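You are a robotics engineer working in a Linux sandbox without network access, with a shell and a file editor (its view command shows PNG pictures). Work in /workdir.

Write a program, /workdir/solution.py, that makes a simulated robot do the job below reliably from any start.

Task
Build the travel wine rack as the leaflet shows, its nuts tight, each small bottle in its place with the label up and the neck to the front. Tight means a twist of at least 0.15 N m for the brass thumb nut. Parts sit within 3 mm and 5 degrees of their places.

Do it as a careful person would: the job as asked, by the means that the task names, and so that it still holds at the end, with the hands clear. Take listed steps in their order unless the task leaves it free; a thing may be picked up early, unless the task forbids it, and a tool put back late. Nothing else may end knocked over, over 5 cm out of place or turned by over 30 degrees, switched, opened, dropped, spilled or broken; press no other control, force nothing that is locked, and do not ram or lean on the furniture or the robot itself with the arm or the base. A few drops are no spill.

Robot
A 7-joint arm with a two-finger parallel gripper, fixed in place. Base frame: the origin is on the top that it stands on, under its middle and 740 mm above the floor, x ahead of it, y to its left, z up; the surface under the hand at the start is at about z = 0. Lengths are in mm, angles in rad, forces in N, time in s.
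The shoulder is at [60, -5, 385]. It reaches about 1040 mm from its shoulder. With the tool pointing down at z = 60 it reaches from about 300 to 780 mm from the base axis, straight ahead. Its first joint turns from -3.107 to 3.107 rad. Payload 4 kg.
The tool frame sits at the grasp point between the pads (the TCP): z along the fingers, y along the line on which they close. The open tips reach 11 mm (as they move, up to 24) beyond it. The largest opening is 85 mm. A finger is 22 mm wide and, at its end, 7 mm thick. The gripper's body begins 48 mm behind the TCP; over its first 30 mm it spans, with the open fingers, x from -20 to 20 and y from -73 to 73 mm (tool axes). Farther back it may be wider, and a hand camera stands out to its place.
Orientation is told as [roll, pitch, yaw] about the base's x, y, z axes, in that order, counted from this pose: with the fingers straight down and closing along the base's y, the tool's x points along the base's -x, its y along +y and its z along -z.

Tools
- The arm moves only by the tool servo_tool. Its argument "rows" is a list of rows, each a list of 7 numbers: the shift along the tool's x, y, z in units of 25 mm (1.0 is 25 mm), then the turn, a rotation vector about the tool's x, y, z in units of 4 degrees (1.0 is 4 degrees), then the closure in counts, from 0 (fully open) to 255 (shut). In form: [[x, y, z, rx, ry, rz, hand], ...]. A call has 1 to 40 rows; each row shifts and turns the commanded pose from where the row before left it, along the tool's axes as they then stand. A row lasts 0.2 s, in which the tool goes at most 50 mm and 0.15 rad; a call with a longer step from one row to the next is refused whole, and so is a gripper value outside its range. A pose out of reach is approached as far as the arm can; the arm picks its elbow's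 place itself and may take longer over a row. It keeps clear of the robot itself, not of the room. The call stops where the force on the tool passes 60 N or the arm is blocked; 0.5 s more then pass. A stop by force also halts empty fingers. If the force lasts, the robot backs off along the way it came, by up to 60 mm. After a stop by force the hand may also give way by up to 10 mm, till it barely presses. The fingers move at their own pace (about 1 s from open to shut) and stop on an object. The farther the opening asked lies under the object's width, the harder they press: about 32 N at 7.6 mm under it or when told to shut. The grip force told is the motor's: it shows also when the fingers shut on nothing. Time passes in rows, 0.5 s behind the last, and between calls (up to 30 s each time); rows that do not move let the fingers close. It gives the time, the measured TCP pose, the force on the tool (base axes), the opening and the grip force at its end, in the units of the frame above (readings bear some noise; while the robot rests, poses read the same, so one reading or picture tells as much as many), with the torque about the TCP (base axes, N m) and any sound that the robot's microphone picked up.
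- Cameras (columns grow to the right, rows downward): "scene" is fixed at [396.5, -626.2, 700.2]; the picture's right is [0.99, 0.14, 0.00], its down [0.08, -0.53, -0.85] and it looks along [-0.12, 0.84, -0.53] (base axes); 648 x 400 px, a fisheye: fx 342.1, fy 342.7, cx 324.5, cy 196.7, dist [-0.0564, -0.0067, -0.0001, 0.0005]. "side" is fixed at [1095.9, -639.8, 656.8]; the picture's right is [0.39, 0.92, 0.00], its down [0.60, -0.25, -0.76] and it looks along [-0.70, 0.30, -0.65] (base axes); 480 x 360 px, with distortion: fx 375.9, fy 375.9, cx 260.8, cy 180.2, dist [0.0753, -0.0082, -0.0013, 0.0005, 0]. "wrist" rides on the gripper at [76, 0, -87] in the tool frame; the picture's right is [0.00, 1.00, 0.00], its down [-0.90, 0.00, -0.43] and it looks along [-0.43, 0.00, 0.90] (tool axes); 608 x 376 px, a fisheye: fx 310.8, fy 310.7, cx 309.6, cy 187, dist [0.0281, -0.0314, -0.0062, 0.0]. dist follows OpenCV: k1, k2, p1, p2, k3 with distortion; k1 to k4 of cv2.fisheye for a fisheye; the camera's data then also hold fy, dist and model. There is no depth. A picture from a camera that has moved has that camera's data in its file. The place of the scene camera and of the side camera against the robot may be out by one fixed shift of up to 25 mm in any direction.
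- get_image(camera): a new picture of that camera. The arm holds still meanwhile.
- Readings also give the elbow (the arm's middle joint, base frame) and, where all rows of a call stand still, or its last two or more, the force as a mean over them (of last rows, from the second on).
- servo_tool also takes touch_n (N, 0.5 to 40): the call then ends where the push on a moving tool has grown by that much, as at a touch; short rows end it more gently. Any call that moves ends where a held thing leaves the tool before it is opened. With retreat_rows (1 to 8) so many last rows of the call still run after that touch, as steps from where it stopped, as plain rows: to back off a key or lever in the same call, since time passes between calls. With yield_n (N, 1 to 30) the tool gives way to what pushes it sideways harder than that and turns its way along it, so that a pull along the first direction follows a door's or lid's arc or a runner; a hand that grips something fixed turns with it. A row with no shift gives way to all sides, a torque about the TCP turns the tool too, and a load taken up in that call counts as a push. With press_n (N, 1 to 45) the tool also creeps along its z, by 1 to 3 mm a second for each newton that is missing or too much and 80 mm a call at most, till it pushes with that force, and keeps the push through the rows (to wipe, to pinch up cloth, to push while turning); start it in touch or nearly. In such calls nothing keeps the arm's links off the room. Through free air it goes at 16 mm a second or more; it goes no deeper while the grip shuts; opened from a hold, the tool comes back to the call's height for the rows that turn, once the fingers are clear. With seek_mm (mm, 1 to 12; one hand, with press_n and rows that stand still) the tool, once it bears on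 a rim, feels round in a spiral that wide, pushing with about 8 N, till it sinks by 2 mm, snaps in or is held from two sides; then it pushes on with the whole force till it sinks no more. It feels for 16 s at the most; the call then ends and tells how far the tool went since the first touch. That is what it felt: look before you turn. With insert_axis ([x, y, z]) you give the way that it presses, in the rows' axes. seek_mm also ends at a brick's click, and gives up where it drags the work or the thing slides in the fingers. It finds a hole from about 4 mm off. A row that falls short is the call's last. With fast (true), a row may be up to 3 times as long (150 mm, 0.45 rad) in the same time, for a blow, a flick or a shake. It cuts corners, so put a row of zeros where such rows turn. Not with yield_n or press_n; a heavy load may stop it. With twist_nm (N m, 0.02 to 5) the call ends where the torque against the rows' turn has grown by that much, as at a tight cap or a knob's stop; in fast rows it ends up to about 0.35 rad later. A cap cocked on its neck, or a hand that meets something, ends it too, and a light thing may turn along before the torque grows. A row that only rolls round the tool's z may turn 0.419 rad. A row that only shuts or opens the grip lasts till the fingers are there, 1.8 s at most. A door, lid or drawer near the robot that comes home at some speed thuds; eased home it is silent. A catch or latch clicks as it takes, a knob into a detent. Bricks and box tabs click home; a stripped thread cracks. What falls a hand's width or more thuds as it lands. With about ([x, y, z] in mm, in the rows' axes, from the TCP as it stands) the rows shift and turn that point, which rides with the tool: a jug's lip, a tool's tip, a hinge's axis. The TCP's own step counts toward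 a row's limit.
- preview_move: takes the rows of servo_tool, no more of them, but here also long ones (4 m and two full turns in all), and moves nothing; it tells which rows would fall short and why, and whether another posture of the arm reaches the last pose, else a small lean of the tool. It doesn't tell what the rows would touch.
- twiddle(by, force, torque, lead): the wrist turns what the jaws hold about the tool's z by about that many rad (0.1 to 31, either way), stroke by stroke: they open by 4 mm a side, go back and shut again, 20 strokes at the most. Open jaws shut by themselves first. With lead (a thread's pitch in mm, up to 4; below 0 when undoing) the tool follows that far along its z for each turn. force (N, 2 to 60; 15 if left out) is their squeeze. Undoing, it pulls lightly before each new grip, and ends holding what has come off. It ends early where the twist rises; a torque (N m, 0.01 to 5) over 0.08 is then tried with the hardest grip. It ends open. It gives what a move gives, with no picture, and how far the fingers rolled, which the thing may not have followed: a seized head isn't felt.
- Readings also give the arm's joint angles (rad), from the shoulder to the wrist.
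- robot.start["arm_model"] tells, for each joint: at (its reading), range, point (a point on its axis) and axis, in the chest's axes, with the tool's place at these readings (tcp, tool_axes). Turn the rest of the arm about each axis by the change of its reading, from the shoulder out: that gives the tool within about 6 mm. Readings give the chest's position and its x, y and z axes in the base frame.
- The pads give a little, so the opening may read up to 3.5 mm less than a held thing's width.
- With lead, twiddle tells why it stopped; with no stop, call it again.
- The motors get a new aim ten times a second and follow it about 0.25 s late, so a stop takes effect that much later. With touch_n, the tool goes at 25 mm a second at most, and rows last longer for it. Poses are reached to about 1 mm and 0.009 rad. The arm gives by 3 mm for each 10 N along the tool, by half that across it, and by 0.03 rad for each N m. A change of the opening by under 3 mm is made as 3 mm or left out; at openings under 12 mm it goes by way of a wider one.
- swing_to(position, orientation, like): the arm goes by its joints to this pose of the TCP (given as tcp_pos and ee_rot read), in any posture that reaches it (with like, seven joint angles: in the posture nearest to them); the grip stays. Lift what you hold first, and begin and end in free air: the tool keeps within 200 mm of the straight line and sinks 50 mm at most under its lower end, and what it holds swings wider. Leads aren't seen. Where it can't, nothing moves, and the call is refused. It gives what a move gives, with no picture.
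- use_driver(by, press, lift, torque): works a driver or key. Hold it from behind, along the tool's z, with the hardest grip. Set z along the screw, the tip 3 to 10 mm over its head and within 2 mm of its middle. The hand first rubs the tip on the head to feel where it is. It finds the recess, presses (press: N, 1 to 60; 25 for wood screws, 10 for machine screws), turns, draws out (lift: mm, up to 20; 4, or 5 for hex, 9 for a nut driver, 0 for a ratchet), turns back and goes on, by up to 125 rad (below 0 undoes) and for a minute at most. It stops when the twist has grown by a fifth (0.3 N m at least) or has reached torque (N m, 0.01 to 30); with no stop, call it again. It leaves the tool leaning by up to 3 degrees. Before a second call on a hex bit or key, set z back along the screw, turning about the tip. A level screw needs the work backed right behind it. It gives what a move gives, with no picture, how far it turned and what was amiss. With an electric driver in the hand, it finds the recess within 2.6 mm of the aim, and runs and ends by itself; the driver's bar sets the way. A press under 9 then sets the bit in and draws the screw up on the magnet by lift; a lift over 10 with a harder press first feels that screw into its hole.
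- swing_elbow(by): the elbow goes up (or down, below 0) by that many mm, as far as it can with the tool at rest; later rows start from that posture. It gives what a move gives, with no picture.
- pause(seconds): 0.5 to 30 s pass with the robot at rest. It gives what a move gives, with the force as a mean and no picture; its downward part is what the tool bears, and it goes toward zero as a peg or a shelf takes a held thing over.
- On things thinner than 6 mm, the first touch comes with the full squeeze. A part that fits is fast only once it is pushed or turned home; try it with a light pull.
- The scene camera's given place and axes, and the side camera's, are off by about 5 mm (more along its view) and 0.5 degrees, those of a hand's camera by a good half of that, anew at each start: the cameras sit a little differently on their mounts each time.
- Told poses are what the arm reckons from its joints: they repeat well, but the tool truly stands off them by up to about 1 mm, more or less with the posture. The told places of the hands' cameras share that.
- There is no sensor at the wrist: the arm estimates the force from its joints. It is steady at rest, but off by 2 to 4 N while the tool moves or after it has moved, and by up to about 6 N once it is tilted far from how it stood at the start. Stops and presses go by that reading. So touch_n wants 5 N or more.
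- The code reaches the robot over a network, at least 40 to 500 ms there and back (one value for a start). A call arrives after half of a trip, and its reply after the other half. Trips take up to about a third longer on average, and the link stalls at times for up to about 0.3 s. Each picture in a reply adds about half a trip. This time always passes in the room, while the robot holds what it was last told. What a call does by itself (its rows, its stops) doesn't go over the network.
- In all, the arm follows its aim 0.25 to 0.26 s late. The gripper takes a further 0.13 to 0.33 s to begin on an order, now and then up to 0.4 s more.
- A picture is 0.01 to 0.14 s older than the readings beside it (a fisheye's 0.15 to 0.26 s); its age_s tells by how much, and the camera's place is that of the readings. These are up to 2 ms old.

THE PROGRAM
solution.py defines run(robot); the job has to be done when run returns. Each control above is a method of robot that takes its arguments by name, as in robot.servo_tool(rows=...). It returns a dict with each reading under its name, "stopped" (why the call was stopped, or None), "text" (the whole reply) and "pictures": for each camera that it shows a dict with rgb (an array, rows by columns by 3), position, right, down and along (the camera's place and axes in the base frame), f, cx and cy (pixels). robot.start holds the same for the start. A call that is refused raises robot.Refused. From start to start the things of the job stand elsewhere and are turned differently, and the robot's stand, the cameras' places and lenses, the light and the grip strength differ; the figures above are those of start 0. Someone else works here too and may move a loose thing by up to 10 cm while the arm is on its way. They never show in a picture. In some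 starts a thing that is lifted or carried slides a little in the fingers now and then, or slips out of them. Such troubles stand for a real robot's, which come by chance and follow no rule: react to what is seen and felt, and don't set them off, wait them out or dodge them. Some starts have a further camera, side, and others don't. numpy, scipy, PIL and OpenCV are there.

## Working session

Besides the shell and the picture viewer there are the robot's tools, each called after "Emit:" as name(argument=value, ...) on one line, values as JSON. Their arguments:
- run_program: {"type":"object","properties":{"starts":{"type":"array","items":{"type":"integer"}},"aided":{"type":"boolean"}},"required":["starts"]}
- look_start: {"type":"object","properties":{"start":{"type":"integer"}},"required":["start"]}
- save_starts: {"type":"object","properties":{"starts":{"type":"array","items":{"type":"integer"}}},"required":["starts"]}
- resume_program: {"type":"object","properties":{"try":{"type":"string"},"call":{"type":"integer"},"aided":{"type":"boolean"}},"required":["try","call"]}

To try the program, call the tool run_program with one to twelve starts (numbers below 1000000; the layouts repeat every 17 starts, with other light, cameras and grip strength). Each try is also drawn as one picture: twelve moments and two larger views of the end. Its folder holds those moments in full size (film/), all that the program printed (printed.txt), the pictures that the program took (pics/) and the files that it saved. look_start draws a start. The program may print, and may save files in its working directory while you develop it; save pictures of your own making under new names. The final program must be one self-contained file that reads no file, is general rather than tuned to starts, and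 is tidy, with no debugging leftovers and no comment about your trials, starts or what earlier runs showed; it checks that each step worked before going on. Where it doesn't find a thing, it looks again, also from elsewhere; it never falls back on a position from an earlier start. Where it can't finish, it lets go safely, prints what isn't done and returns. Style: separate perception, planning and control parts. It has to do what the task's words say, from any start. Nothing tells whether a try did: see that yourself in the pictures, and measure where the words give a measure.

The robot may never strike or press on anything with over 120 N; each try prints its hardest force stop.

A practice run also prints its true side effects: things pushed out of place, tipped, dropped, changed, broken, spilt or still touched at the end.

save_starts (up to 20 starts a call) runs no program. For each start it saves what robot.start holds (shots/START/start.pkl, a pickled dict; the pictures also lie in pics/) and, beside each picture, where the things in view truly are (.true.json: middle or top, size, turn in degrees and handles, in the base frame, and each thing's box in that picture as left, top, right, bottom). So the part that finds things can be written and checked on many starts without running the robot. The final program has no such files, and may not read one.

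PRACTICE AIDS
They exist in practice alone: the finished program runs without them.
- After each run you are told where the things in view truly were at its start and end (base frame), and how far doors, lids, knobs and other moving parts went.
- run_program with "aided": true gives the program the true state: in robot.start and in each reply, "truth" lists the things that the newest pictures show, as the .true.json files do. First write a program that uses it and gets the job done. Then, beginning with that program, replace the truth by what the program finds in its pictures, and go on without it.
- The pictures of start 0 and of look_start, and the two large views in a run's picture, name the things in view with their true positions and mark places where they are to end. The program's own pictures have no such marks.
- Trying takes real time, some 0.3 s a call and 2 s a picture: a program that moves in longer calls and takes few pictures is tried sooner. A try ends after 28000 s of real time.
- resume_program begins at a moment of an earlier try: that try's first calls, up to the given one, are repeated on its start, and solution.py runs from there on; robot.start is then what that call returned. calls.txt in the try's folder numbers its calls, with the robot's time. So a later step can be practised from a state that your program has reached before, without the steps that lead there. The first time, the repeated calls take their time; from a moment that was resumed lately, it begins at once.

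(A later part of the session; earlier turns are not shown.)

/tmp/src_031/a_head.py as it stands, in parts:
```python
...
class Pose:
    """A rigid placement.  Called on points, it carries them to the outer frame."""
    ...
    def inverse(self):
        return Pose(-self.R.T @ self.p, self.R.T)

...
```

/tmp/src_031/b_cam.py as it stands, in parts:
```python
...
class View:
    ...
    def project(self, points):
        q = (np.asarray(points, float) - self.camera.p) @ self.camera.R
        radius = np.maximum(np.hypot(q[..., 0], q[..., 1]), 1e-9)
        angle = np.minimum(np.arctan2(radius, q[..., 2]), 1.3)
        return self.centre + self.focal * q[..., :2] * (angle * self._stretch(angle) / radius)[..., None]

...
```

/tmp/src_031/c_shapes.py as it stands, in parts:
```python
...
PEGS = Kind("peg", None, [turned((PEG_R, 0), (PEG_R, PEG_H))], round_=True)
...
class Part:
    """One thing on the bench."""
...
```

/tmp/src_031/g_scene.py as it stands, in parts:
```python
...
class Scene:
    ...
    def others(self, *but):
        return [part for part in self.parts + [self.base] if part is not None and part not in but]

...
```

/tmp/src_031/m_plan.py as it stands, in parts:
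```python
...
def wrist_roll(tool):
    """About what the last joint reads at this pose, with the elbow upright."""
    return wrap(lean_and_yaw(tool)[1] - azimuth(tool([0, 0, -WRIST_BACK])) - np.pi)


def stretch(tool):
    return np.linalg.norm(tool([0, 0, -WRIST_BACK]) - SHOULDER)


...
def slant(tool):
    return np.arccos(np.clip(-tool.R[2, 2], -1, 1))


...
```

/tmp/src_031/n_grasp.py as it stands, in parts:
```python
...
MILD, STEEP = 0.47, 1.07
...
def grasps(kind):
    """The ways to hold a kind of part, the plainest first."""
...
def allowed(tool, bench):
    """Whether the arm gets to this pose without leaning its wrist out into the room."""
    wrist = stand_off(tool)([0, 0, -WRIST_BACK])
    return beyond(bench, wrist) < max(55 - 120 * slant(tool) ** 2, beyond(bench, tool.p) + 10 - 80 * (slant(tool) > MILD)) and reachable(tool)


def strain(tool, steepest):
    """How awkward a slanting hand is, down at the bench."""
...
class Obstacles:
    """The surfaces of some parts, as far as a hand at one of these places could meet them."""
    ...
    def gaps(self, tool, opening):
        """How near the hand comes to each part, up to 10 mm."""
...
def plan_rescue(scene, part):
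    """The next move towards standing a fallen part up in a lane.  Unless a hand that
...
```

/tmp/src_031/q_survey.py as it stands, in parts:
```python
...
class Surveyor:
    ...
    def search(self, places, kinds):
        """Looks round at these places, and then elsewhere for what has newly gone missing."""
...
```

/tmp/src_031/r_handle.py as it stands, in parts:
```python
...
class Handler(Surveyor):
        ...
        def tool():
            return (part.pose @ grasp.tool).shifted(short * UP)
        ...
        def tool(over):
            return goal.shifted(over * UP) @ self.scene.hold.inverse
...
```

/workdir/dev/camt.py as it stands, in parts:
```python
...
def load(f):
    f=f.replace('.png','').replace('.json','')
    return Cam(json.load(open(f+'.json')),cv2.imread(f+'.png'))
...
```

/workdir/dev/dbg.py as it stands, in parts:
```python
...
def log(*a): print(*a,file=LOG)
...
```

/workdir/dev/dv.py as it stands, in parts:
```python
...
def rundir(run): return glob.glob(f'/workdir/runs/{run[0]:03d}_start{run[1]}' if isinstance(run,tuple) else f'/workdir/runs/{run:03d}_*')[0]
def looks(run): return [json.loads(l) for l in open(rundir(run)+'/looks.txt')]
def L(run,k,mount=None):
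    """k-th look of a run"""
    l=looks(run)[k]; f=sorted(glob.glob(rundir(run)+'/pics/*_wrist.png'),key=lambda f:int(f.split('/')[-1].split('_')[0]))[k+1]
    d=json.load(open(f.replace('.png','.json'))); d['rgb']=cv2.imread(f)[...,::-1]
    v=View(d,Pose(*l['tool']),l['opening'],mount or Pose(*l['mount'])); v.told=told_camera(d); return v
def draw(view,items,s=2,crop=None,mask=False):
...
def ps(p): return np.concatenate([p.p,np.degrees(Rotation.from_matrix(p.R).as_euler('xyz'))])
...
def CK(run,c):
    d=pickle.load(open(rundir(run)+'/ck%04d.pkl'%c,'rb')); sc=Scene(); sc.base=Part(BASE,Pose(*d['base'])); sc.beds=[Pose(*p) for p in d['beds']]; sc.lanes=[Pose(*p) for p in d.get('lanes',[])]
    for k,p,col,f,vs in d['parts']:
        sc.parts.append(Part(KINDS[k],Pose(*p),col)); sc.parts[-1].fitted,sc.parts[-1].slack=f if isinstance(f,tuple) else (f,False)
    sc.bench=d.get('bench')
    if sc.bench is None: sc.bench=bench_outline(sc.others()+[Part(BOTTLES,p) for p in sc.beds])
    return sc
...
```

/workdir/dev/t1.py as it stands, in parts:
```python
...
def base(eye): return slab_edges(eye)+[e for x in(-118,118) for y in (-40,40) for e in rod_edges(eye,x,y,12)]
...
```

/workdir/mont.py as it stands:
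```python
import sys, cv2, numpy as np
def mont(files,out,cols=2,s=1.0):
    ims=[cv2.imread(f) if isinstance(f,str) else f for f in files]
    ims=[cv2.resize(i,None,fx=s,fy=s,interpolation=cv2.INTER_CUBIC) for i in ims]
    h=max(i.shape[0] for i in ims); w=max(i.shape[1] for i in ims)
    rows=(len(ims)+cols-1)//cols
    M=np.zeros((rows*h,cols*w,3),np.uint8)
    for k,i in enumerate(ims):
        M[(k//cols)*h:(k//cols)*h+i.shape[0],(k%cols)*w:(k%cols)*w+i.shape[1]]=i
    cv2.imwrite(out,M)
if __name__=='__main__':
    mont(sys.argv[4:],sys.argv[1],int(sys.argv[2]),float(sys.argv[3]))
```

```bash
cd /workdir; cat dev/dbg.py dev/dv.py dev/ev.sh dev/lg.sh dev/ed.py; ls runs | tail -20
```

```text
import json, pickle, os, sys, copy, glob
np.set_printoptions(precision=2,suppress=True,linewidth=200)
def ps(p): return np.concatenate([p.p,np.degrees(Rotation.from_matrix(p.R).as_euler('xyz'))])
def fm(a,n=1): return '['+' '.join('%.*f'%(n,x) for x in a)+']'
NL=[0]; NC=[0]; LOG=open('log.txt','w',buffering=1)
def log(*a): print(*a,file=LOG)
_look=Arm.look
def _dlook(a):
    v=_look(a); NL[0]+=1; NC[0]+=1
    with open('looks.txt','a') as f: f.write(json.dumps(dict(tool=[v.tool.p.tolist(),v.tool.R.tolist()],opening=v.opening,mount=[v.mount.p.tolist(),v.mount.R.tolist()],t=a.reply['t']))+'\n')
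    return v
Arm.look=_dlook
def show(a,tag=''):
    l=a.reply; log('   ',tag,'c%d t%.0f'%(NC[0],l['t']),fm(l['tcp_pos']),'e',fm(a.error()*[1,1,1,57.3,57.3,57.3]),'F',fm(l['contact_force']),'T',fm(l['wrist_torque'],2),'w',l['gripper_width'],'g%.0f'%l['grip_force'],'el%.0f'%elbow_swerve(l['elbow'],a.tool),'J',fm(np.array(a.joints)[[2,6]],2),'%.2f'%wrist_roll(a.tool),(l.get('stopped') or '').replace('stopped in row','r').replace('the force on the tool changed by as much as was asked','touch').split('; the commanded')[0][:160])
_note=Arm._note
def _dnote(a,r):
    NC[0]+=1; x=_note(a,r); t=r.get('text','')
    for w in ('thud','click','crack','heard','sound'):
        if w in t: log('    SOUND c%d'%NC[0],t[max(0,t.index(w)-60):t.index(w)+80].replace('\n',' ')); break
    return x
Arm._note=_dnote; NC[0]=-1
_follow=Arm.follow
def _dfollow(a,poses,**how):
    r=_follow(a,poses,**how); OP.append((a.opening,a.torque[2]))
    if r or how or np.abs(a.error()[:3]).max()>25: show(a,'>'+','.join('%s'%k[:2] for k in how))
    return r
Arm.follow=_dfollow
def wrapm(cls,name,before=None,after=None):
    f=getattr(cls,name)
    def g(s,*a,**k):
        if before: before(s,*a,**k)
        r=f(s,*a,**k)
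        if after: after(s,r,*a,**k)
        return r
    setattr(cls,name,g)
QUIET=[0]; ALL=[0]; OP=[]
wrapm(Arm,'grip',after=lambda a,r,w:QUIET[0] or show(a,'grip%d'%w))
wrapm(Arm,'land',after=lambda a,r,*x,**k:show(a,'land%d'%r))
wrapm(Arm,'call',after=lambda a,r,t,**k:show(a,t+' %s'%r.get('fingers rolled','')))
_fit=Scene.fit
def _dfit(s,part,views,slack,search=None):
    f=_fit(s,part,views,slack,search)
    if len(views)<=2 or f.quality>.66 and not part.fallen or ALL[0]: log('  L%d'%(NL[0]-1),'',part,fm(ps(part.pose.inverse@f.pose)),'q%.2f'%f.quality,' '.join('%s%.1f'%(k,v) for k,v in sorted(f.shares.items())))
    return f
Scene.fit=_dfit
wrapm(Scene,'fit_hold',after=lambda s,f,v,x:log('  L%d'%(NL[0]-1),'HELD',s.held,fm(ps(s.hold.inverse@f.pose)),'q%.2f'%f.quality))
wrapm(Scene,'calibrate',after=lambda s,r,v,p:log('calib',r,fm(v[0].mount.p),fm(ps(s.base.pose)) if s.base else ''))
wrapm(Scene,'find_parts',after=lambda s,r,v,c,*x:log('find L%d'%(NL[0]-len(v)),fm(c,0),'missing',' '.join(c or k.name for k,c in s.missing()),'|',' '.join('%s %s q%.2f'%(p,fm(ps(p.pose),0),getattr(p,'q',0)) for p in s.parts if p.fallen)))
wrapm(Scene,'_try_guess',after=lambda s,r,p:setattr(p,'q',r))
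wrapm(Handler,'approach',before=lambda s,m:log('== TAKE',m.part,fm(ps(m.start)),'to',fm(ps(s.scene.base.pose.inverse@m.goal)),'pitch,roll',fm(np.degrees(np.arcsin(m.grasp.tool.R[2,:2]))),'c%d'%NC[0]))
wrapm(Handler,'feel',after=lambda s,r,*a:s.scene.held and log('      z %.1f'%s.held_z()))
wrapm(Handler,'stroke',before=lambda *a:(QUIET.__setitem__(0,1),OP.clear()),after=lambda s,r,n,g,y:(QUIET.__setitem__(0,0),log('   stroke c%d t%.0f z%.1f'%(NC[0],s.arm.reply['t'],n.pose.p[2]),r,' '.join('%.1f/%.2f'%o for o in OP if o[0]<25))))
wrapm(Handler,'tighten',before=lambda s,n:log('== TIGHTEN',fm(n.pose.p),'lean %.2f'%plan_stroke(n.pose.p)[0].cost,len(plan_stroke(n.pose.p)[1]),'c%d'%NC[0]))
wrapm(Surveyor,'inspect',before=lambda s,p:log('== INSPECT c%d'%NC[0]))
wrapm(Scene,'rod_offset',after=lambda s,r,v,p:log('  stub',fm(r@s.base.pose.R.T@v.tool.R)))
wrapm(Scene,'inspect',before=lambda *a:ALL.__setitem__(0,1),after=lambda *a:ALL.__setitem__(0,0))
_mi=Trouble.__init__
def _dmi(e,*a): log('!! MISHAP c%d'%NC[0],*a); _mi(e,*a)
Trouble.__init__=_dmi
KINDS={k.name:k for k in (BASE,*STANDING,*FALLEN.values())}
def _dump(b,*a):
    sc=b.scene; P=lambda p:(p.p,p.R); a=b.arm
    pickle.dump(dict(base=P(sc.base.pose),parts=[(p.kind.name,P(p.pose),p.colour,(p.fitted,p.slack),[(v.rgb,P(v.tool),v.opening) for v in p.views] if p.kind is NUTS and not p.fitted else []) for p in sc.parts],beds=[P(p) for p in sc.beds],lanes=[P(p) for p in sc.lanes],bench=sc.bench,pegs=[P(p.pose) for p in sc.pegs],mount=P(a.mount),aim=P(a.aim),closure=a.closure,steps=len(b.steps),pic={k:v for k,v in PIC.items() if k!='rgb'}),open('ck%04d.pkl'%NC[0],'wb'))
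wrapm(Builder,'advance',before=_dump)
PIC={}
_run=run
def run(robot):
    ck=open('/workdir/dev/resume').read().strip() if os.path.exists('/workdir/dev/resume') else ''
    if not ck: PIC.update(robot.start['pictures']['wrist']); return _run(robot)
    d=pickle.load(open('/workdir/runs/'+ck,'rb')); NC[0]=int(ck[-8:-4])-1; PIC.update(d['pic'])
    robot.start['pictures']={'wrist':d['pic']}
    def survey(b):
        sc,a=b.scene,b.arm; sc.base=Part(BASE,Pose(*d['base'])); sc.beds=[Pose(*p) for p in d['beds']]; sc.lanes=[Pose(*p) for p in d.get('lanes',[])]; sc.bench=d.get("bench"); sc.pegs=[Part(PEGS,Pose(*p)) for p in d.get("pegs",[])]; a.mount=Pose(*d['mount']); a.aim=Pose(*d['aim']); a.closure=d['closure']
        for k,p,c,f,vs in d['parts']:
            sc.parts.append(Part(KINDS[k],Pose(*p),c,[View(dict(d['pic'],rgb=r),Pose(*t),o,a.mount) for r,t,o in vs])); sc.parts[-1].fitted,sc.parts[-1].slack=f if isinstance(f,tuple) else (f,k=='nut')
        b.steps=b.steps[-d['steps']:]
        if sc.bench is None: sc.bench=bench_outline(sc.others()+[Part(BOTTLES,p) for p in sc.beds])
    Builder.survey=survey
    _run(robot)
import sys,glob,json,time; sys.path.insert(0,'/workdir'); sys.path.insert(0,'/workdir/dev')
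from mont import mont
for f in sorted(glob.glob('/workdir/src/[a-z]_*.py')): exec(compile(open(f).read(),f,'exec'))
np.set_printoptions(precision=2,suppress=True,linewidth=170)
M0=np.array([-1.04,-2.27,-2.11,-5.19e-3,.73e-3,2.37e-3])
CAMT=Pose([76,0,-87.],np.array([[0,1,0],[-.9026,0,-.4305],[-.4305,0,.9026]]).T)
def LV(f,mount=M0,opening=85.3):
    d=json.load(open(f.replace('.png','.json'))); d['rgb']=cv2.imread(f)[...,::-1]
    return View(d,told_camera(d)@CAMT.inverse,opening,CAMT.nudged(mount))
def V(run,n,**k): return LV(glob.glob(f'/workdir/runs/{run:03d}_*/pics/{n:03d}_wrist.png')[0],**k)
def rundir(run): return glob.glob(f'/workdir/runs/{run[0]:03d}_start{run[1]}' if isinstance(run,tuple) else f'/workdir/runs/{run:03d}_*')[0]
def looks(run): return [json.loads(l) for l in open(rundir(run)+'/looks.txt')]
def L(run,k,mount=None):
    """k-th look of a run"""
    l=looks(run)[k]; f=sorted(glob.glob(rundir(run)+'/pics/*_wrist.png'),key=lambda f:int(f.split('/')[-1].split('_')[0]))[k+1]
    d=json.load(open(f.replace('.png','.json'))); d['rgb']=cv2.imread(f)[...,::-1]
    v=View(d,Pose(*l['tool']),l['opening'],mount or Pose(*l['mount'])); v.told=told_camera(d); return v
def draw(view,items,s=2,crop=None,mask=False):
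    im=cv2.resize(view.rgb[...,::-1],None,fx=s,fy=s,interpolation=cv2.INTER_CUBIC)
    if mask: im[cv2.resize((~view.free).astype(np.uint8),None,fx=s,fy=s,interpolation=0)>0,2]//=3
    allp=[]
    for shape,pose in items:
        for e in shape(pose.inverse(view.camera.p)):
            P=(view.project(pose(e.points))+.5)*s-.5; allp.append(P)
            for u in P: cv2.circle(im,(int(round(u[0])),int(round(u[1]))),1 if s>2.5 else 0,(255,0,255),-1)
    if crop:
        c=np.concatenate(allp).mean(0); im=cv2.getRectSubPix(im,(crop,crop),(float(c[0]),float(c[1])))
    return im
def ps(p): return np.concatenate([p.p,np.degrees(Rotation.from_matrix(p.R).as_euler('xyz'))])
def bytag(shape,views,pose):
    """median edge offset in mm-ish per tag, outward positive"""
    o={}
    for v in views:
        p=Probes(v,shape(pose.inverse(v.camera.p)),pose,5.)
        if not p.count: continue
        off,s=p.peaks(2.5); sc=np.linalg.norm(pose(p.points)-v.camera.p,axis=1)/310
        for t,a,b,c,d,j in zip(p.tags,off,s,p.outward,sc,p.slopes):
            if b>4: o.setdefault(str(t),[]).append(a*c*d if c else a/j[0] if abs(j[0])>.3 else np.nan)
    return {k:(round(float(np.nanmedian(v)),2),len(v)) for k,v in o.items()}

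def layout(s):
    th={}
    for f in glob.glob(f'/workdir/shots/{s%17}/pics/*.true.json'):
        for t in json.load(open(f))['things']: th[(t['name'],tuple(t['centre']))]=t
    P=[]
    for t in th.values():
        n=t['name']; x,y,z=t['centre']; w=np.radians(t['yaw'])
        if 'base' in n: rack=Part(BASE,Pose.flat(x,y,0,w))
        elif 'bottle' in n: P.append(Part(BOTTLES,Pose.flat(x,y,29.5,w+np.pi/2),n.split()[1].split('-')[0]))
        elif 'rail' in n: P.append(Part(RAILS,Pose.flat(x,y,5,w)))
        elif 'spacer' in n: P.append(Part(SPACERS,Pose.flat(x,y,5,w)))
    S=[p for p in P if p.kind is SPACERS]
    for a in S:
        for b in S:
            d=b.pose.p-a.pose.p
            if 40<np.linalg.norm(d)<60 and d@a.pose.R[:,1]<0: P+=[Part(NUTS,b.pose.shifted(-50*k*a.pose.R[:,1])) for k in (1,2)]
    return rack,P

import pickle,re
KINDS={k.name:k for k in (BASE,*STANDING,*FALLEN.values())}
def CK(run,c):
    d=pickle.load(open(rundir(run)+'/ck%04d.pkl'%c,'rb')); sc=Scene(); sc.base=Part(BASE,Pose(*d['base'])); sc.beds=[Pose(*p) for p in d['beds']]; sc.lanes=[Pose(*p) for p in d.get('lanes',[])]
    for k,p,col,f,vs in d['parts']:
        sc.parts.append(Part(KINDS[k],Pose(*p),col)); sc.parts[-1].fitted,sc.parts[-1].slack=f if isinstance(f,tuple) else (f,False)
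    sc.bench=d.get('bench')
    if sc.bench is None: sc.bench=bench_outline(sc.others()+[Part(BOTTLES,p) for p in sc.beds])
    return sc
def episodes(run):
    """(header, call, lines)"""
    out=[]
    for l in open(rundir(run)+'/log.txt'):
        if l.startswith('=='): out.append((l.strip(),int(re.search(r'c(\d+)$',l.strip()).group(1)),[]))
        elif out: out[-1][2].append(l.rstrip())
    return out
#!/bin/bash
# ev.sh run [from-pattern]: the main events
grep -E '^(==|!!|find|    SOUND)' /workdir/runs/$1/log.txt | sed -e 's/-0\.0\b/0/g; s/\b0\.0\b/0/g; s/; the commanded.*//; s/pitch,roll //; s/\(SOUND c[0-9]*\).*heard:/\1/' | cut -c1-${W:-120} | awk '/^find/{n++; if(n>1){last=$0; next}} !/^find/{if(n>1)print last" (x"n")"; n=0} {print}' | sed -n "/${2:-==}/,\$p"
#!/bin/bash
# lg.sh run from-call to-call
awk -v a=$2 -v b=$3 '{if(match($0,/ c[0-9]+/)){c=substr($0,RSTART+2,RLENGTH-2)+0} if(c>=a&&c<=b)print}' /workdir/runs/$1/log.txt | sed -e 's/ T \[[^]]*\]//' -e 's/ e \[[^]]*\]//' -e 's/-0\.0\b/0/g; s/\b0\.0\b/0/g; s/^ *//; s/\(SOUND c[0-9]*\).*heard:/\1/' | grep -v swing_elbow | cut -c1-${W:-130}
def _f(f): return '/workdir/src/'+f+('' if f.endswith('.py') else '.py')
def sub(f,a,b,n=1):
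    s=open(_f(f)).read(); assert a in s,(f,a); open(_f(f),'w').write(s.replace(a,b,n))
def between(f,a,b,new):
    s=open(_f(f)).read(); i=s.index(a); j=s.index(b,i) if b else len(s); open(_f(f),'w').write(s[:i]+new+s[j:])
029_start221
029_start222
029_start223
029_start224
029_start225
030_start214
030_start216
030_start220
031_start226
031_start227
031_start228
031_start229
031_start230
031_start231
031_start232
031_start233
031_start234
031_start235
031_start236
031_start237
```

```bash
cd /workdir; dev/ev.sh 031_start229 | cut -c1-220 | tail -60
```

```text
== TAKE rail [40.6 -461.3 5.0 0 0 6.1] to [0 40.0 16.0 0 0 180.0] [0 0] c73
== TAKE rail [35.2 -420.6 5.0 0 0 2.7] to [0 -40.0 16.0 0 0 180.0] [0 0] c114
== INSPECT c151
== TAKE red bottle [-7.6 -272.5 29.5 0 0 96.1] to [-68.0 -37.0 58.5 0 0 -90.0] [-6.0 -3.0] c164
== TAKE blue bottle [66.5 -267.4 29.5 0 0 -83.9] to [68.0 -37.0 58.5 0 0 -90.0] [0 -9.0] c191
== TAKE white bottle [782.8 -271.5 29.5 0 0 89.8] to [0 -37.0 58.5 0 0 -90.0] [5.9 -9.0] c222
== INSPECT c248
== TAKE spacer [568.7 -252.2 5.0 0 0 150.0] to [-118.0 -40.0 46.0 0 0 165.0] [-4.0 0] c257
== TAKE spacer [568.7 -201.8 5.0 0 0 165.0] to [-118.0 40.0 46.0 0 0 165.0] [-4.0 0] c281
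== TAKE spacer [130.1 -239.1 5.0 0 0 105.0] to [118.0 -40.0 46.0 0 0 165.0] [-4.0 0] c308
== TAKE spacer [125.0 -189.0 5.0 0 0 105.0] to [118.0 40.0 46.0 0 0 165.0] [-12.0 0] c335
== INSPECT c361
== TAKE rail [680.6 -409.7 5.0 0 0 -0.2] to [0 40.0 98.0 0 0 180.0] [-6.0 0] c371
== TAKE rail [680.5 -463.9 5.0 0 0 -0.1] to [0 -40.0 98.0 0 0 180.0] [-12.0 0] c408
== INSPECT c446
== TAKE nut [567.8 -352.7 5.0 0 0 180.0] to [-118.0 -40.0 128.0 0 0 180.0] [0 0] c458
== TIGHTEN [240.8 -173.6 133.6] lean 0.00 20 c488
== TAKE nut [568.3 -302.2 5.0 0 0 165.0] to [-118.0 40.0 128.0 0 0 180.0] [-4.0 0] c531
== TIGHTEN [268.7 -98.7 133.3] lean 0.07 18 c556
== TAKE nut [140.4 -338.8 5.0 0 0 -180.0] to [118.0 -40.0 128.0 0 0 180.0] [0 0] c854
!! MISHAP c859 the nut is not where it was
find L171 [140 -339 5] missing  | 
== TAKE nut [110.3 -422.5 5.0 0 0 60.0] to [118.0 -40.0 128.0 0 0 180.0] [0 0] c871
    SOUND c989 thud
== TIGHTEN [459.3 -259.3 134.7] lean 0.00 20 c989
!! MISHAP c993 the nut is not where it was
== INSPECT c993
find L199 [459 -259 135] missing  | fallen nut [515 -208 11 0 3 -64] q0.83
find L203 [515 -208 11] missing  | fallen nut [515 -208 12 0 0 -65] q0.84 (x2)
== TAKE nut [135.3 -288.6 5.0 0 0 30.0] to [118.0 -40.0 128.0 0 0 180.0] [0 0] c1023
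== TIGHTEN [459.5 -261.7 134.3] lean 0.00 20 c1052
!! MISHAP c1091 no nut can be brought to its place
== INSPECT c1093
!! MISHAP c1106 no nut can be brought to its place
== INSPECT c1106
!! MISHAP c1115 no nut can be brought to its place
== INSPECT c1115
!! MISHAP c1127 no nut can be brought to its place
== INSPECT c1127
!! MISHAP c1136 no nut can be brought to its place
```

```bash
cd /workdir; W=150 dev/lg.sh 031_start229 871 1000 | grep -v '^L.*base' | head -150
```

```text
== TAKE nut [110.3 -422.5 5.0 0 0 60.0] to [118.0 -40.0 128.0 0 0 180.0] pitch,roll [0 0] c871
L175  nut [-0.1 0.2 0 0 0 0] q1.00 dome1.0 flank1.0 foot1.0
L176  nut [0.2 0.3 0 0 0 0] q1.00 dome1.0 flank1.0 foot1.0
>to c878 t1651 [110.3 -421.6 32.0] F [0.4 -0.8 -0.2] w 30.8 g0 el10 J [-0.02 -0.69] -0.64 
land3 c882 t1659 [110.0 -421.9 31.7] F [0.6 -0.5 -0.8] w 30.8 g0 el10 J [-0.02 -0.69] -0.65 
L177  nut [0.7 0.6 0.1 0 0 0] q0.91 dome1.0 flank0.6 foot1.0
grip0 c884 t1660 [110.0 -421.9 31.7] F [0.6 -0.5 -0.5] w 22.0 g41 el10 J [-0.02 -0.69] -0.65 
L178 HELD nut [0 -0.2 0.1 0 0 0] q1.00
L179 HELD nut [0 -0.4 0 0 0 0] q0.88
stub [0.1 -0.2 0]
>to c892 t1673 [462.5 -255.5 166.4] F [-0.1 -1.9 0.3] w 22.0 g41 el9 J [-0.01 0.19] 0.20 
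z 139.8
land4 c897 t1683 [462.9 -255.7 165.7] F [-0.1 0.4 -1.9] w 22.0 g41 el8 J [-0.01 0.19] 0.21 
>to c898 t1684 [463.0 -256.4 162.7] F [1.4 -0.9 -1.1] w 21.7 g41 el9 J [-0.01 0.19] 0.21 r 3: touch
z 136.1
L180 HELD nut [0 -0.4 0.4 0 0 0] q0.92
stub [0.1 -0.1 0]
>to c902 t1689 [461.2 -254.6 166.1] F [0.6 -0.7 2.1] w 21.7 g41 el8 J [-0.01 0.19] 0.21 
z 139.5
land1 c904 t1693 [460.9 -254.7 166.5] F [-0.3 -1.0 -0.6] w 21.3 g41 el8 J [-0.01 0.19] 0.21 
>to c905 t1694 [460.5 -254.2 162.7] F [1.2 -1.2 0.4] w 21.3 g41 el8 J [-0.01 0.19] 0.21 r 4: touch
z 136.1
L185 HELD nut [0 -0.4 0.9 0 0 0] q1.00
stub [0.1 0 0]
>to c925 t1730 [465.0 -255.7 167.2] F [1.5 -0.2 0.8] w 21.3 g41 el38 J [-0.18 0.05] 0.20 
z 140.6
land5 c932 t1744 [464.8 -256.4 167.1] F [-0.5 -1.9 -0.1] w 21.3 g41 el38 J [-0.18 0.06] 0.21 
>to c933 t1745 [465.1 -256.8 162.2] F [-1.2 0.1 0.5] w 20.9 g41 el37 J [-0.18 0.06] 0.21 r 5: touch
z 135.5
L186 HELD nut [0 -0.9 2.9 0 0 0] q0.67
stub [0.3 -0.2 0]
>to c937 t1750 [462.0 -256.2 163.5] F [0.9 -1.1 0.5] w 20.9 g41 el37 J [-0.18 0.07] 0.21 
z 139.6
land5 c943 t1762 [462.8 -256.1 163.4] F [0.7 -0.3 0.3] w 20.9 g41 el36 J [-0.17 0.06] 0.21 
>to c944 t1763 [463.6 -256.6 161.3] F [-1.3 -0.6 1.2] w 20.9 g40 el36 J [-0.17 0.06] 0.21 r 4: touch
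z 137.4
servo_tool  c945 t1780 [463.1 -256.4 159.6] F [10.5 1.1 8.6] w 20.5 g41 el35 J [-0.16 0.08] 0.22 
L187 HELD nut [0 0.3 -1.1 0 0 0] q0.79
L192 HELD nut [0 0.3 -1.1 0 0 0] q0.83
stub [-0.4 -0.2 0]
>to c966 t1819 [458.1 -261.3 163.3] F [0.4 -0.8 0] w 20.9 g40 el3 J [0.05 0.24] 0.20 
z 139.4
land5 c973 t1833 [458.4 -260.9 163.5] F [1.3 -1.5 0.1] w 20.9 g41 el3 J [0.05 0.24] 0.20 
>to c974 t1835 [460.0 -260.3 161.5] F [0.8 -0.3 -0.7] w 20.9 g42 el2 J [0.05 0.24] 0.20 r 4: touch
z 137.6
servo_tool  c975 t1852 [458.7 -261.3 159.7] F [-2.1 -2.6 8.9] w 20.5 g41 el2 J [0.05 0.26] 0.22 
L193 HELD nut [0 0.1 -3.1 0 0 0] q0.97
stub [0.4 1.8 0]
>to c979 t1857 [460.3 -257.8 161.9] F [0.5 -1.4 1.0] w 20.5 g41 el4 J [0.05 0.24] 0.19 
z 134.8
land5 c986 t1870 [460.4 -258.7 167.0] F [-0.4 -1.3 -0.4] w 20.5 g40 el4 J [0.05 0.24] 0.20 
>to c987 t1872 [460.5 -259.2 161.8] F [-0.5 -2.6 2.6] w 20.5 g41 el4 J [0.05 0.24] 0.20 r 4: touch
z 134.7
grip31 c988 t1873 [460.5 -259.1 161.8] F [-0.5 -2.5 2.4] w 31.5 g0 el4 J [0.05 0.24] 0.20 
SOUND c989 thud
== TIGHTEN [459.3 -259.3 134.7] lean 0.00 20 c989
L194  nut [-1.1 -2.7 0 0 0 0] q0.42 dome0.5 flank0.5 foot0.2
!! MISHAP c993 the nut is not where it was
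== INSPECT c993
L198  nut [-4.0 5.2 0.7 0 0 0] q0.30 dome0.4 flank0.2 foot0.3
```

```bash
cd /workdir; cat runs/031_start229/printed.txt; ls runs/031_start229 | head -50; cat dev/plan3.py
```

```text
Trying again: the nut is not where it was.
Trying again: the nut is not where it was.
Trying again: no nut can be brought to its place.
Trying again: no nut can be brought to its place.
Trying again: no nut can be brought to its place.
Trying again: no nut can be brought to its place.
Trying again: no nut can be brought to its place.
Stopped: no nut can be brought to its place. Not done: four nuts, the upper bottles.
calls.txt
ck0073.pkl
ck0114.pkl
ck0164.pkl
ck0191.pkl
ck0222.pkl
ck0257.pkl
ck0281.pkl
ck0308.pkl
ck0335.pkl
ck0371.pkl
ck0408.pkl
ck0458.pkl
ck0488.pkl
ck0531.pkl
ck0556.pkl
ck0854.pkl
ck0871.pkl
ck0989.pkl
ck1023.pkl
ck1052.pkl
ck1091.pkl
ck1106.pkl
ck1115.pkl
ck1127.pkl
ck1136.pkl
film
film.png
log.txt
looks.txt
pics
printed.txt
solution.py
exec(open('/workdir/dev/dv.py').read())
# Monte Carlo of fallen parts; args: kinds layouts...
Arm=lambda r:None
def deg(t): return '%.0f%s/w%.0f'%(np.degrees(slant(t)),'h' if t.R[2,0]>0 else 'l',beyond(sc.bench,stand_off(t)([0,0,-WRIST_BACK])))
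for s in ([int(a) for a in sys.argv[2:]] or range(17)):
    rng=np.random.default_rng(s)
    sc=Scene(); sc.base,sc.parts=layout(s); sc.beds=[b.pose for b in sc.loose(BOTTLES)]; sc.lanes=[b.pose for b in sc.loose(RAILS)]; sc.bench=bench_outline(sc.others())
    homes={k:[p.pose for p in sc.loose(k)] for k in ROUND}
    b=Builder(None); b.scene=sc
    for name,kind,places in b.steps[:5]:
        while b.open_places(places):
            if kind in ROUND and kind.name[0] in sys.argv[1] and len(b.open_places(places))==1:
                p=sc.loose(kind)[0]; keep={q:q.pose for q in sc.parts}
                for i in range(3):
                    p.kind=FALLEN[kind]
                    while 1:
                        p.pose=Pose.flat(*(homes[kind][rng.integers(4)].p[:2]+rng.normal(0,35,2)),5+p.kind.rest,rng.uniform(0,6.28))@tilted(rng.choice([0,0,-50,35]) if kind is NUTS else 0,0)
                        if has_room(sc,p,p.pose,0) and (i==0 or not has_room(sc,p,p.pose,8)): break
                    t=time.time(); o=[]
                    for _ in range(6):
                        m=plan_rescue(sc,p)
                        if m:
                            o.append('%s > %s %s |'%(deg(m.start@m.grasp.tool),m.goal.p[:2].round(),deg(m.goal@m.grasp.tool))); p.pose=m.goal
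                            if (p.pose@p.kind.inside).R[2,2]>.99: break
                            continue
                        m=plan_clearing(sc,p)
                        if not m: o.append('NONE '+' '.join(str(q) for q in sc.others(p) if q.clearance(p.pose(p.kind.skin),25)<25)); break
                        o.append('clear %s;'%m.part); m.part.pose=m.goal
                    print(s,kind.name,ps(p.pose)[[0,1,4,5]].round(),'%.0fs'%(time.time()-t),*o,flush=True)
                    for q in keep: q.pose=keep[q]
                p.kind=kind
            m=b.plan(kind,b.open_places(places))
            pl=sc.base.pose.inverse@m.goal; m.part.pose=m.goal; m.part.fitted=pl.p[2]>40 or kind is not BOTTLES; m.part.slack=False
```

```bash
cd /workdir; cat mont.py; cat > /tmp/a.py <<'E'
exec(open('/workdir/dev/dv.py').read())
ims=[]
for k in (175,177,178,179,180,185,186,187,193):
    v=L((31,229),k); im=v.rgb[...,::-1]
    c=v.project(v.tool([0,0,18.])) if k>175 else v.project(np.array([110,-422.,15]))
    ims.append(cv2.resize(cv2.getRectSubPix(im,(130,130),(float(c[0]),float(c[1]))),None,fx=3,fy=3,interpolation=cv2.INTER_CUBIC))
cv2.imwrite('/workdir/v/m.png',np.vstack([np.hstack(ims[i:i+3]) for i in (0,3,6)]))
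E
OMP_NUM_THREADS=1 python3 /tmp/a.py
```

```text
import sys, cv2, numpy as np
def mont(files,out,cols=2,s=1.0):
    ims=[cv2.imread(f) if isinstance(f,str) else f for f in files]
    ims=[cv2.resize(i,None,fx=s,fy=s,interpolation=cv2.INTER_CUBIC) for i in ims]
    h=max(i.shape[0] for i in ims); w=max(i.shape[1] for i in ims)
    rows=(len(ims)+cols-1)//cols
    M=np.zeros((rows*h,cols*w,3),np.uint8)
    for k,i in enumerate(ims):
        M[(k//cols)*h:(k//cols)*h+i.shape[0],(k%cols)*w:(k%cols)*w+i.shape[1]]=i
    cv2.imwrite(out,M)
if __name__=='__main__':
    mont(sys.argv[4:],sys.argv[1],int(sys.argv[2]),float(sys.argv[3]))
```

View /workdir/v/m.png

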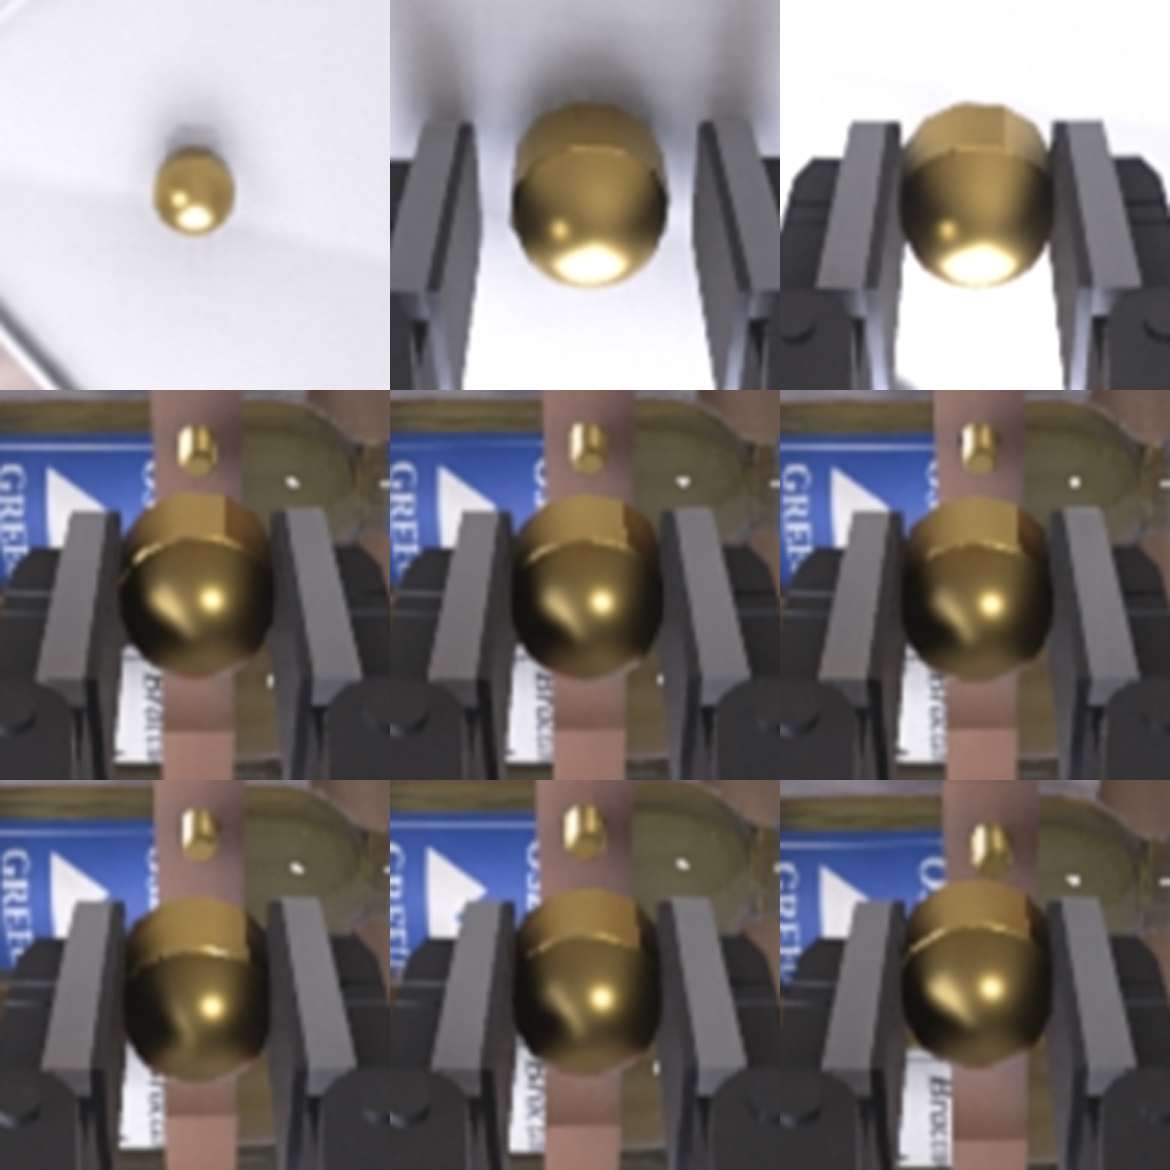

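```bash
cd /workdir; cat > /tmp/b.py <<'E'
import glob,re,sys
for d in sorted(glob.glob('/workdir/runs/02[3-9]_*')+glob.glob('/workdir/runs/031_*')):
    try: ls=open(d+'/log.txt').read().split('\n')
    except: continue
    eps=[];cur=None
    for l in ls:
        if l.startswith('=='):
            cur=[l]; eps.append(cur)
        elif cur is not None: cur.append(l)
    out=[]
    for e in eps:
        if e[0].startswith('== TAKE nut') and '128.0' in e[0]:
            w=[re.search(r' w ([\d.]+)',l).group(1) for l in e if 'grip0' in l]
            zs=[]
            for a,b in zip(e,e[1:]):
                if b.strip().startswith('z ') and 'touch' in a: zs.append(b.split()[1])
                if 'servo_tool ' in a: zs.append('S')
            if w and (len(zs)>1 or len(sys.argv)>1): out.append(w[0]+':'+','.join(zs))
            elif w and zs: out.append('(%s %s)'%(w[0],zs[0][2:]))
    print(d[-12:],*out)
E
python3 /tmp/b.py
```

```text
s/023_start1
s/024_start0
s/025_start1 (20.8 3.6) (21.6 3.8)
s/026_start1
027_start200 (21.2 3.7) (21.2 4.9) (21.2 3.5) (21.2 4.1)
027_start201
027_start202 (21.2 3.8) (21.2 3.6) (21.2 3.5) (21.2 3.9)
027_start203 (21.2 4.1) (22.0 4.1) (22.0 4.1) (21.6 3.9)
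027_start204 (21.1 4.0) (21.1 3.8) 21.1:136.0,135.4,135.2,132.3 (21.1 4.3)
027_start205 (21.1 4.1) (21.1 4.1) (21.8 3.8) (21.8 3.5)
027_start206 (21.2 3.5) (22.0 3.8) (22.0 3.9)
027_start207 (21.2 3.7) (21.2 3.8) (20.8 3.8) (20.8 3.7)
027_start208 (21.1 4.0) (21.1 4.3) (22.1 3.8) (21.1 4.3)
027_start209 (21.1 4.5) (22.0 3.7) (21.1 3.4) (21.1 4.2)
027_start210 (20.9 3.8) (21.3 4.1) (21.7 4.1) (21.7 3.6)
027_start211 (21.2 3.8) (21.2 3.9) (21.2 4.3) (21.2 4.1)
028_start201 (21.5 3.8) (20.8 3.8) (20.8 3.7) (21.5 4.0)
028_start206 (21.2 3.4) (21.2 3.8) (20.9 4.4) (21.6 4.0)
028_start208 (22.1 3.7) (20.9 3.9) (20.9 3.9) (20.9 3.6)
028_start213 (21.6 3.9) (20.8 4.1) (21.2 3.7) (21.6 4.1)
029_start214 (20.8 4.0) (22.0 4.2) (20.8 4.0) (22.0 4.0)
029_start215 (21.3 3.7) (21.3 3.8) (22.0 3.7) (22.0 3.8)
029_start216 (20.7 3.9) (21.3 4.1) (22.1 3.7) (21.3 3.6)
029_start217 (21.1 4.1) (21.1 3.8) (21.4 3.7) (21.4 3.1)
029_start218 (21.3 3.5) (21.3 3.7) (21.7 3.4) (21.7 3.9)
029_start219
029_start220
029_start221 (21.1 4.0) (21.1 4.1) (21.1 4.6) 21.1:136.2,134.2
029_start222 (21.3 3.9) (21.3 3.7) (22.1 4.0) (21.6 4.1)
029_start223 (21.1 3.8) (20.5 3.5) (22.0 3.8) (22.0 3.6)
029_start224 (20.8 3.7) (21.2 4.6) (21.6 3.8) (21.6 4.3)
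029_start225 (22.0 4.1) (21.3 4.2) (21.3 3.7) (21.3 3.8)
031_start226 (21.3 3.3) (21.3 3.8) (21.3 4.2) (21.3 4.2)
031_start227
031_start228
031_start229 (22.0 3.7) (21.3 3.3) 22.0:136.1,136.1,135.5,137.4,S,137.6,S,134.7 (20.5 4.2)
031_start230 (21.2 3.6) (22.0 4.0) (20.8 4.2) (20.8 3.7)
031_start231 (21.3 3.7) (21.3 3.9) (22.1 3.9) (22.1 3.9)
031_start232 (21.3 3.9) (21.3 4.0) (21.9 3.8) (21.3 4.0)
031_start233 (22.0 4.1) (22.0 4.4) (21.2 4.1) (20.8 4.3)
031_start234 21.3:135.4,133.6 (21.3 4.1) (21.3 4.2) (20.7 3.9)
031_start235 (21.3 3.7) (21.6 4.5) (21.6 3.9) (21.9 4.0)
031_start236 (21.2 4.2) (21.2 4.0) (20.8 4.3) (20.8 3.8)
031_start237 (21.2 3.5) (21.2 3.5) (20.8 4.4) (21.6 4.1)
```

```bash
cd /workdir; W=150 dev/lg.sh 031_start229 840 1092 | grep -E '^L.*(base|HELD)|==|stub|MISHAP' | head -60; grep -n "base" runs/031_start229/log.txt | grep -v '^.*L[0-9]* *base \[[- 0-9.]*\] q[0-9.]* .*xxx' | tail -5; sed -n '945,947p' runs/031_start229/calls.txt | cut -c1-400
```

```text
== TAKE nut [140.4 -338.8 5.0 0 0 -180.0] to [118.0 -40.0 128.0 0 0 180.0] pitch,roll [0 0] c854
!! MISHAP c859 the nut is not where it was
== TAKE nut [110.3 -422.5 5.0 0 0 60.0] to [118.0 -40.0 128.0 0 0 180.0] pitch,roll [0 0] c871
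L178 HELD nut [0 -0.2 0.1 0 0 0] q1.00
L179 HELD nut [0 -0.4 0 0 0 0] q0.88
L179  base [0.2 0.2 0 0 0 0] q0.86 rod0.6 slab0.9 tip0.8
stub [0.1 -0.2 0]
L180 HELD nut [0 -0.4 0.4 0 0 0] q0.92
L180  base [0.3 0.1 0 0 0 0] q0.87 rod0.7 slab0.9 tip0.9
stub [0.1 -0.1 0]
L184  base [0.3 0.2 0 0 0 -0.1] q0.98 rod0.8 slab1.0 tip0.9
L185 HELD nut [0 -0.4 0.9 0 0 0] q1.00
L185  base [0.3 -0.1 0 0 0 0] q0.81 rod0.6 slab0.9 tip0.8
stub [0.1 0 0]
L186 HELD nut [0 -0.9 2.9 0 0 0] q0.67
L186  base [0.4 0.1 0 0 0 0] q0.86 rod0.7 slab0.9 tip0.7
stub [0.3 -0.2 0]
L187 HELD nut [0 0.3 -1.1 0 0 0] q0.79
L187  base [-1.0 -3.7 0 0 0 0] q0.89 rod0.8 slab1.0 tip0.6
L191  base [-0.8 -2.1 0 0 0 -0.9] q0.98 rod0.8 slab1.0 tip0.9
L192 HELD nut [0 0.3 -1.1 0 0 0] q0.83
L192  base [0.1 -0.1 0 0 0 0] q0.81 rod0.7 slab0.9 tip0.6
stub [-0.4 -0.2 0]
L193 HELD nut [0 0.1 -3.1 0 0 0] q0.97
L193  base [1.1 -1.9 0 0 0 0] q0.80 rod0.7 slab0.9 tip0.6
stub [0.4 1.8 0]
== TIGHTEN [459.3 -259.3 134.7] lean 0.00 20 c989
!! MISHAP c993 the nut is not where it was
== INSPECT c993
L198  base [1.0 -2.3 0 0 0 0.1] q0.98 rod0.9 slab1.0 tip1.0
== TAKE nut [135.3 -288.6 5.0 0 0 30.0] to [118.0 -40.0 128.0 0 0 180.0] pitch,roll [0 0] c1023
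L210 HELD nut [0 0.2 0.1 0 0 0] q1.00
L211 HELD nut [0 0 -0.1 0 0 0] q1.00
L211  base [0.3 0.4 0 0 0 0] q0.84 rod0.7 slab0.9 tip0.6
stub [-0.2 -0.6 0]
== TIGHTEN [459.5 -261.7 134.3] lean 0.00 20 c1052
!! MISHAP c1091 no nut can be brought to its place
548:  L211  base [0.3 0.4 -0.0 -0.0 0.0 -0.0] q0.84 rod0.7 slab0.9 tip0.6
582:  L223  base [0.4 0.4 -0.0 -0.0 0.0 -0.0] q0.96 rod0.9 slab1.0 tip1.0
585:  L227  base [0.1 -0.0 -0.0 -0.0 0.0 0.0] q0.99 rod0.8 slab1.0 tip0.9
591:  L231  base [-0.2 -0.2 0.0 -0.0 0.0 -0.0] q0.99 rod0.8 slab1.0 tip0.9
594:  L235  base [-0.2 0.1 -0.0 -0.0 0.0 0.0] q0.98 rod0.9 slab1.0 tip1.0
945 1780.5 s servo_tool
946 1782.9 s servo_tool
947 1783.1 s get_image
```

```bash
cd /workdir; cat > /tmp/a.py <<'E'
exec(open('/workdir/dev/dv.py').read())
sc=CK((31,229),1136)
d=pickle.load(open(rundir((31,229))+'/ck1136.pkl','rb')); sc.pegs=[Part(PEGS,Pose(*p)) for p in d['pegs']]
for p in sc.parts:
    if not p.fitted: print(p,ps(p.pose),ps(sc.base.pose.inverse@p.pose))
print(ps(sc.base.pose))
p=[p for p in sc.parts if p.fallen][0]
here=Obstacles(sc.others(p)+sc.pegs,[p.pose],3.0)
oth=sc.others(p)+sc.pegs
for g in grasps(p.kind):
    t=p.pose@g.tool; gp=here.gaps(t,g.opening)
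    if gp.min()>-6: print('%.0f'%np.degrees(slant(t)),g.width,'%.2f'%t.R[2,0],allowed(t,sc.bench),'%.2f'%strain(t,STEEP),'%.1f'%gp.min(),oth[gp.argmin()], '%.0f %.2f'%(stretch(t),wrist_roll(t)))
print(plan_rescue(sc,p))
n=len(looks((31,229)))
ims=[draw(L((31,229),k),[(p.kind.outline,p.pose)],s=1.3) for k in (203,204,205,206)]
mont(ims,'/workdir/v/m.png',2)
E
OMP_NUM_THREADS=1 python3 /tmp/a.py
```

```text
green bottle [ -81.13 -283.     29.5     0.     -0.    -83.8 ] [-377.9  -257.34   29.74   -0.03   -0.01  -62.41]
yellow bottle [ 634.84 -271.     29.5     0.      0.     89.87] [284.42  14.85  29.37   0.03   0.01 111.25]
purple bottle [ 708.93 -273.99   29.5    -0.     -0.    -90.13] [354.51  39.07  29.33  -0.03  -0.01 -68.75]
fallen nut [ 515.42 -208.04   12.34    0.      0.19  -64.71] [150.26  29.93  12.26  -0.03   0.19 -43.33]
[ 364.59 -181.13    0.01    0.02   -0.02  -21.38]
25 21.0 0.43 True 0.19 -4.9 base 621 2.59
25 21.0 -0.43 True 0.19 -4.9 base 621 -0.55
30 21.0 0.50 True inf -4.4 base 644 2.61
30 21.0 -0.50 True inf -4.4 base 644 -0.53
35 21.0 0.58 True inf -3.8 base 667 2.63
35 21.0 -0.58 True inf -3.8 base 667 -0.51
40 21.0 0.65 True inf -3.1 base 689 2.65
40 21.0 -0.65 True inf -3.1 base 689 -0.50
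45 21.0 0.71 False inf -2.7 base 711 2.66
45 21.0 -0.71 False inf -2.7 base 711 -0.48
50 21.0 0.77 False inf -2.5 base 731 2.67
50 21.0 -0.77 False inf -2.5 base 731 -0.47
55 21.0 0.82 False inf -2.5 base 751 2.68
60 21.0 0.87 False inf -2.7 base 770 2.69
65 21.0 0.91 False inf -3.1 base 788 2.70
15 22.0 0.26 True 0.07 -5.6 base 564 -2.39
15 22.0 -0.26 True 0.07 -5.6 base 564 0.75
20 22.0 0.34 True 0.12 -5.0 base 585 -2.42
20 22.0 -0.34 True 0.12 -5.0 base 585 0.72
25 22.0 0.42 True 0.19 -4.4 base 607 -2.45
25 22.0 -0.42 True 0.19 -4.4 base 607 0.69
10 22.0 0.17 True 0.03 -5.5 rail 547 -2.36
10 22.0 -0.17 True 0.03 -5.5 rail 547 0.78
15 22.0 0.26 True 0.07 -4.5 base 567 -2.39
15 22.0 -0.26 True 0.07 -4.5 base 567 0.75
20 22.0 0.34 True 0.12 -6.0 base 581 -2.41
20 22.0 -0.34 True 0.12 -6.0 base 581 0.73
20 22.0 0.34 True 0.12 -4.0 base 589 -2.43
20 22.0 -0.34 True 0.12 -4.0 base 589 0.72
25 22.0 0.42 True 0.19 -5.6 base 603 -2.44
25 22.0 -0.42 True 0.19 -5.6 base 603 0.70
25 22.0 0.42 True 0.19 -3.2 base 610 -2.46
25 22.0 -0.42 True 0.19 -3.2 base 610 0.69
None
```

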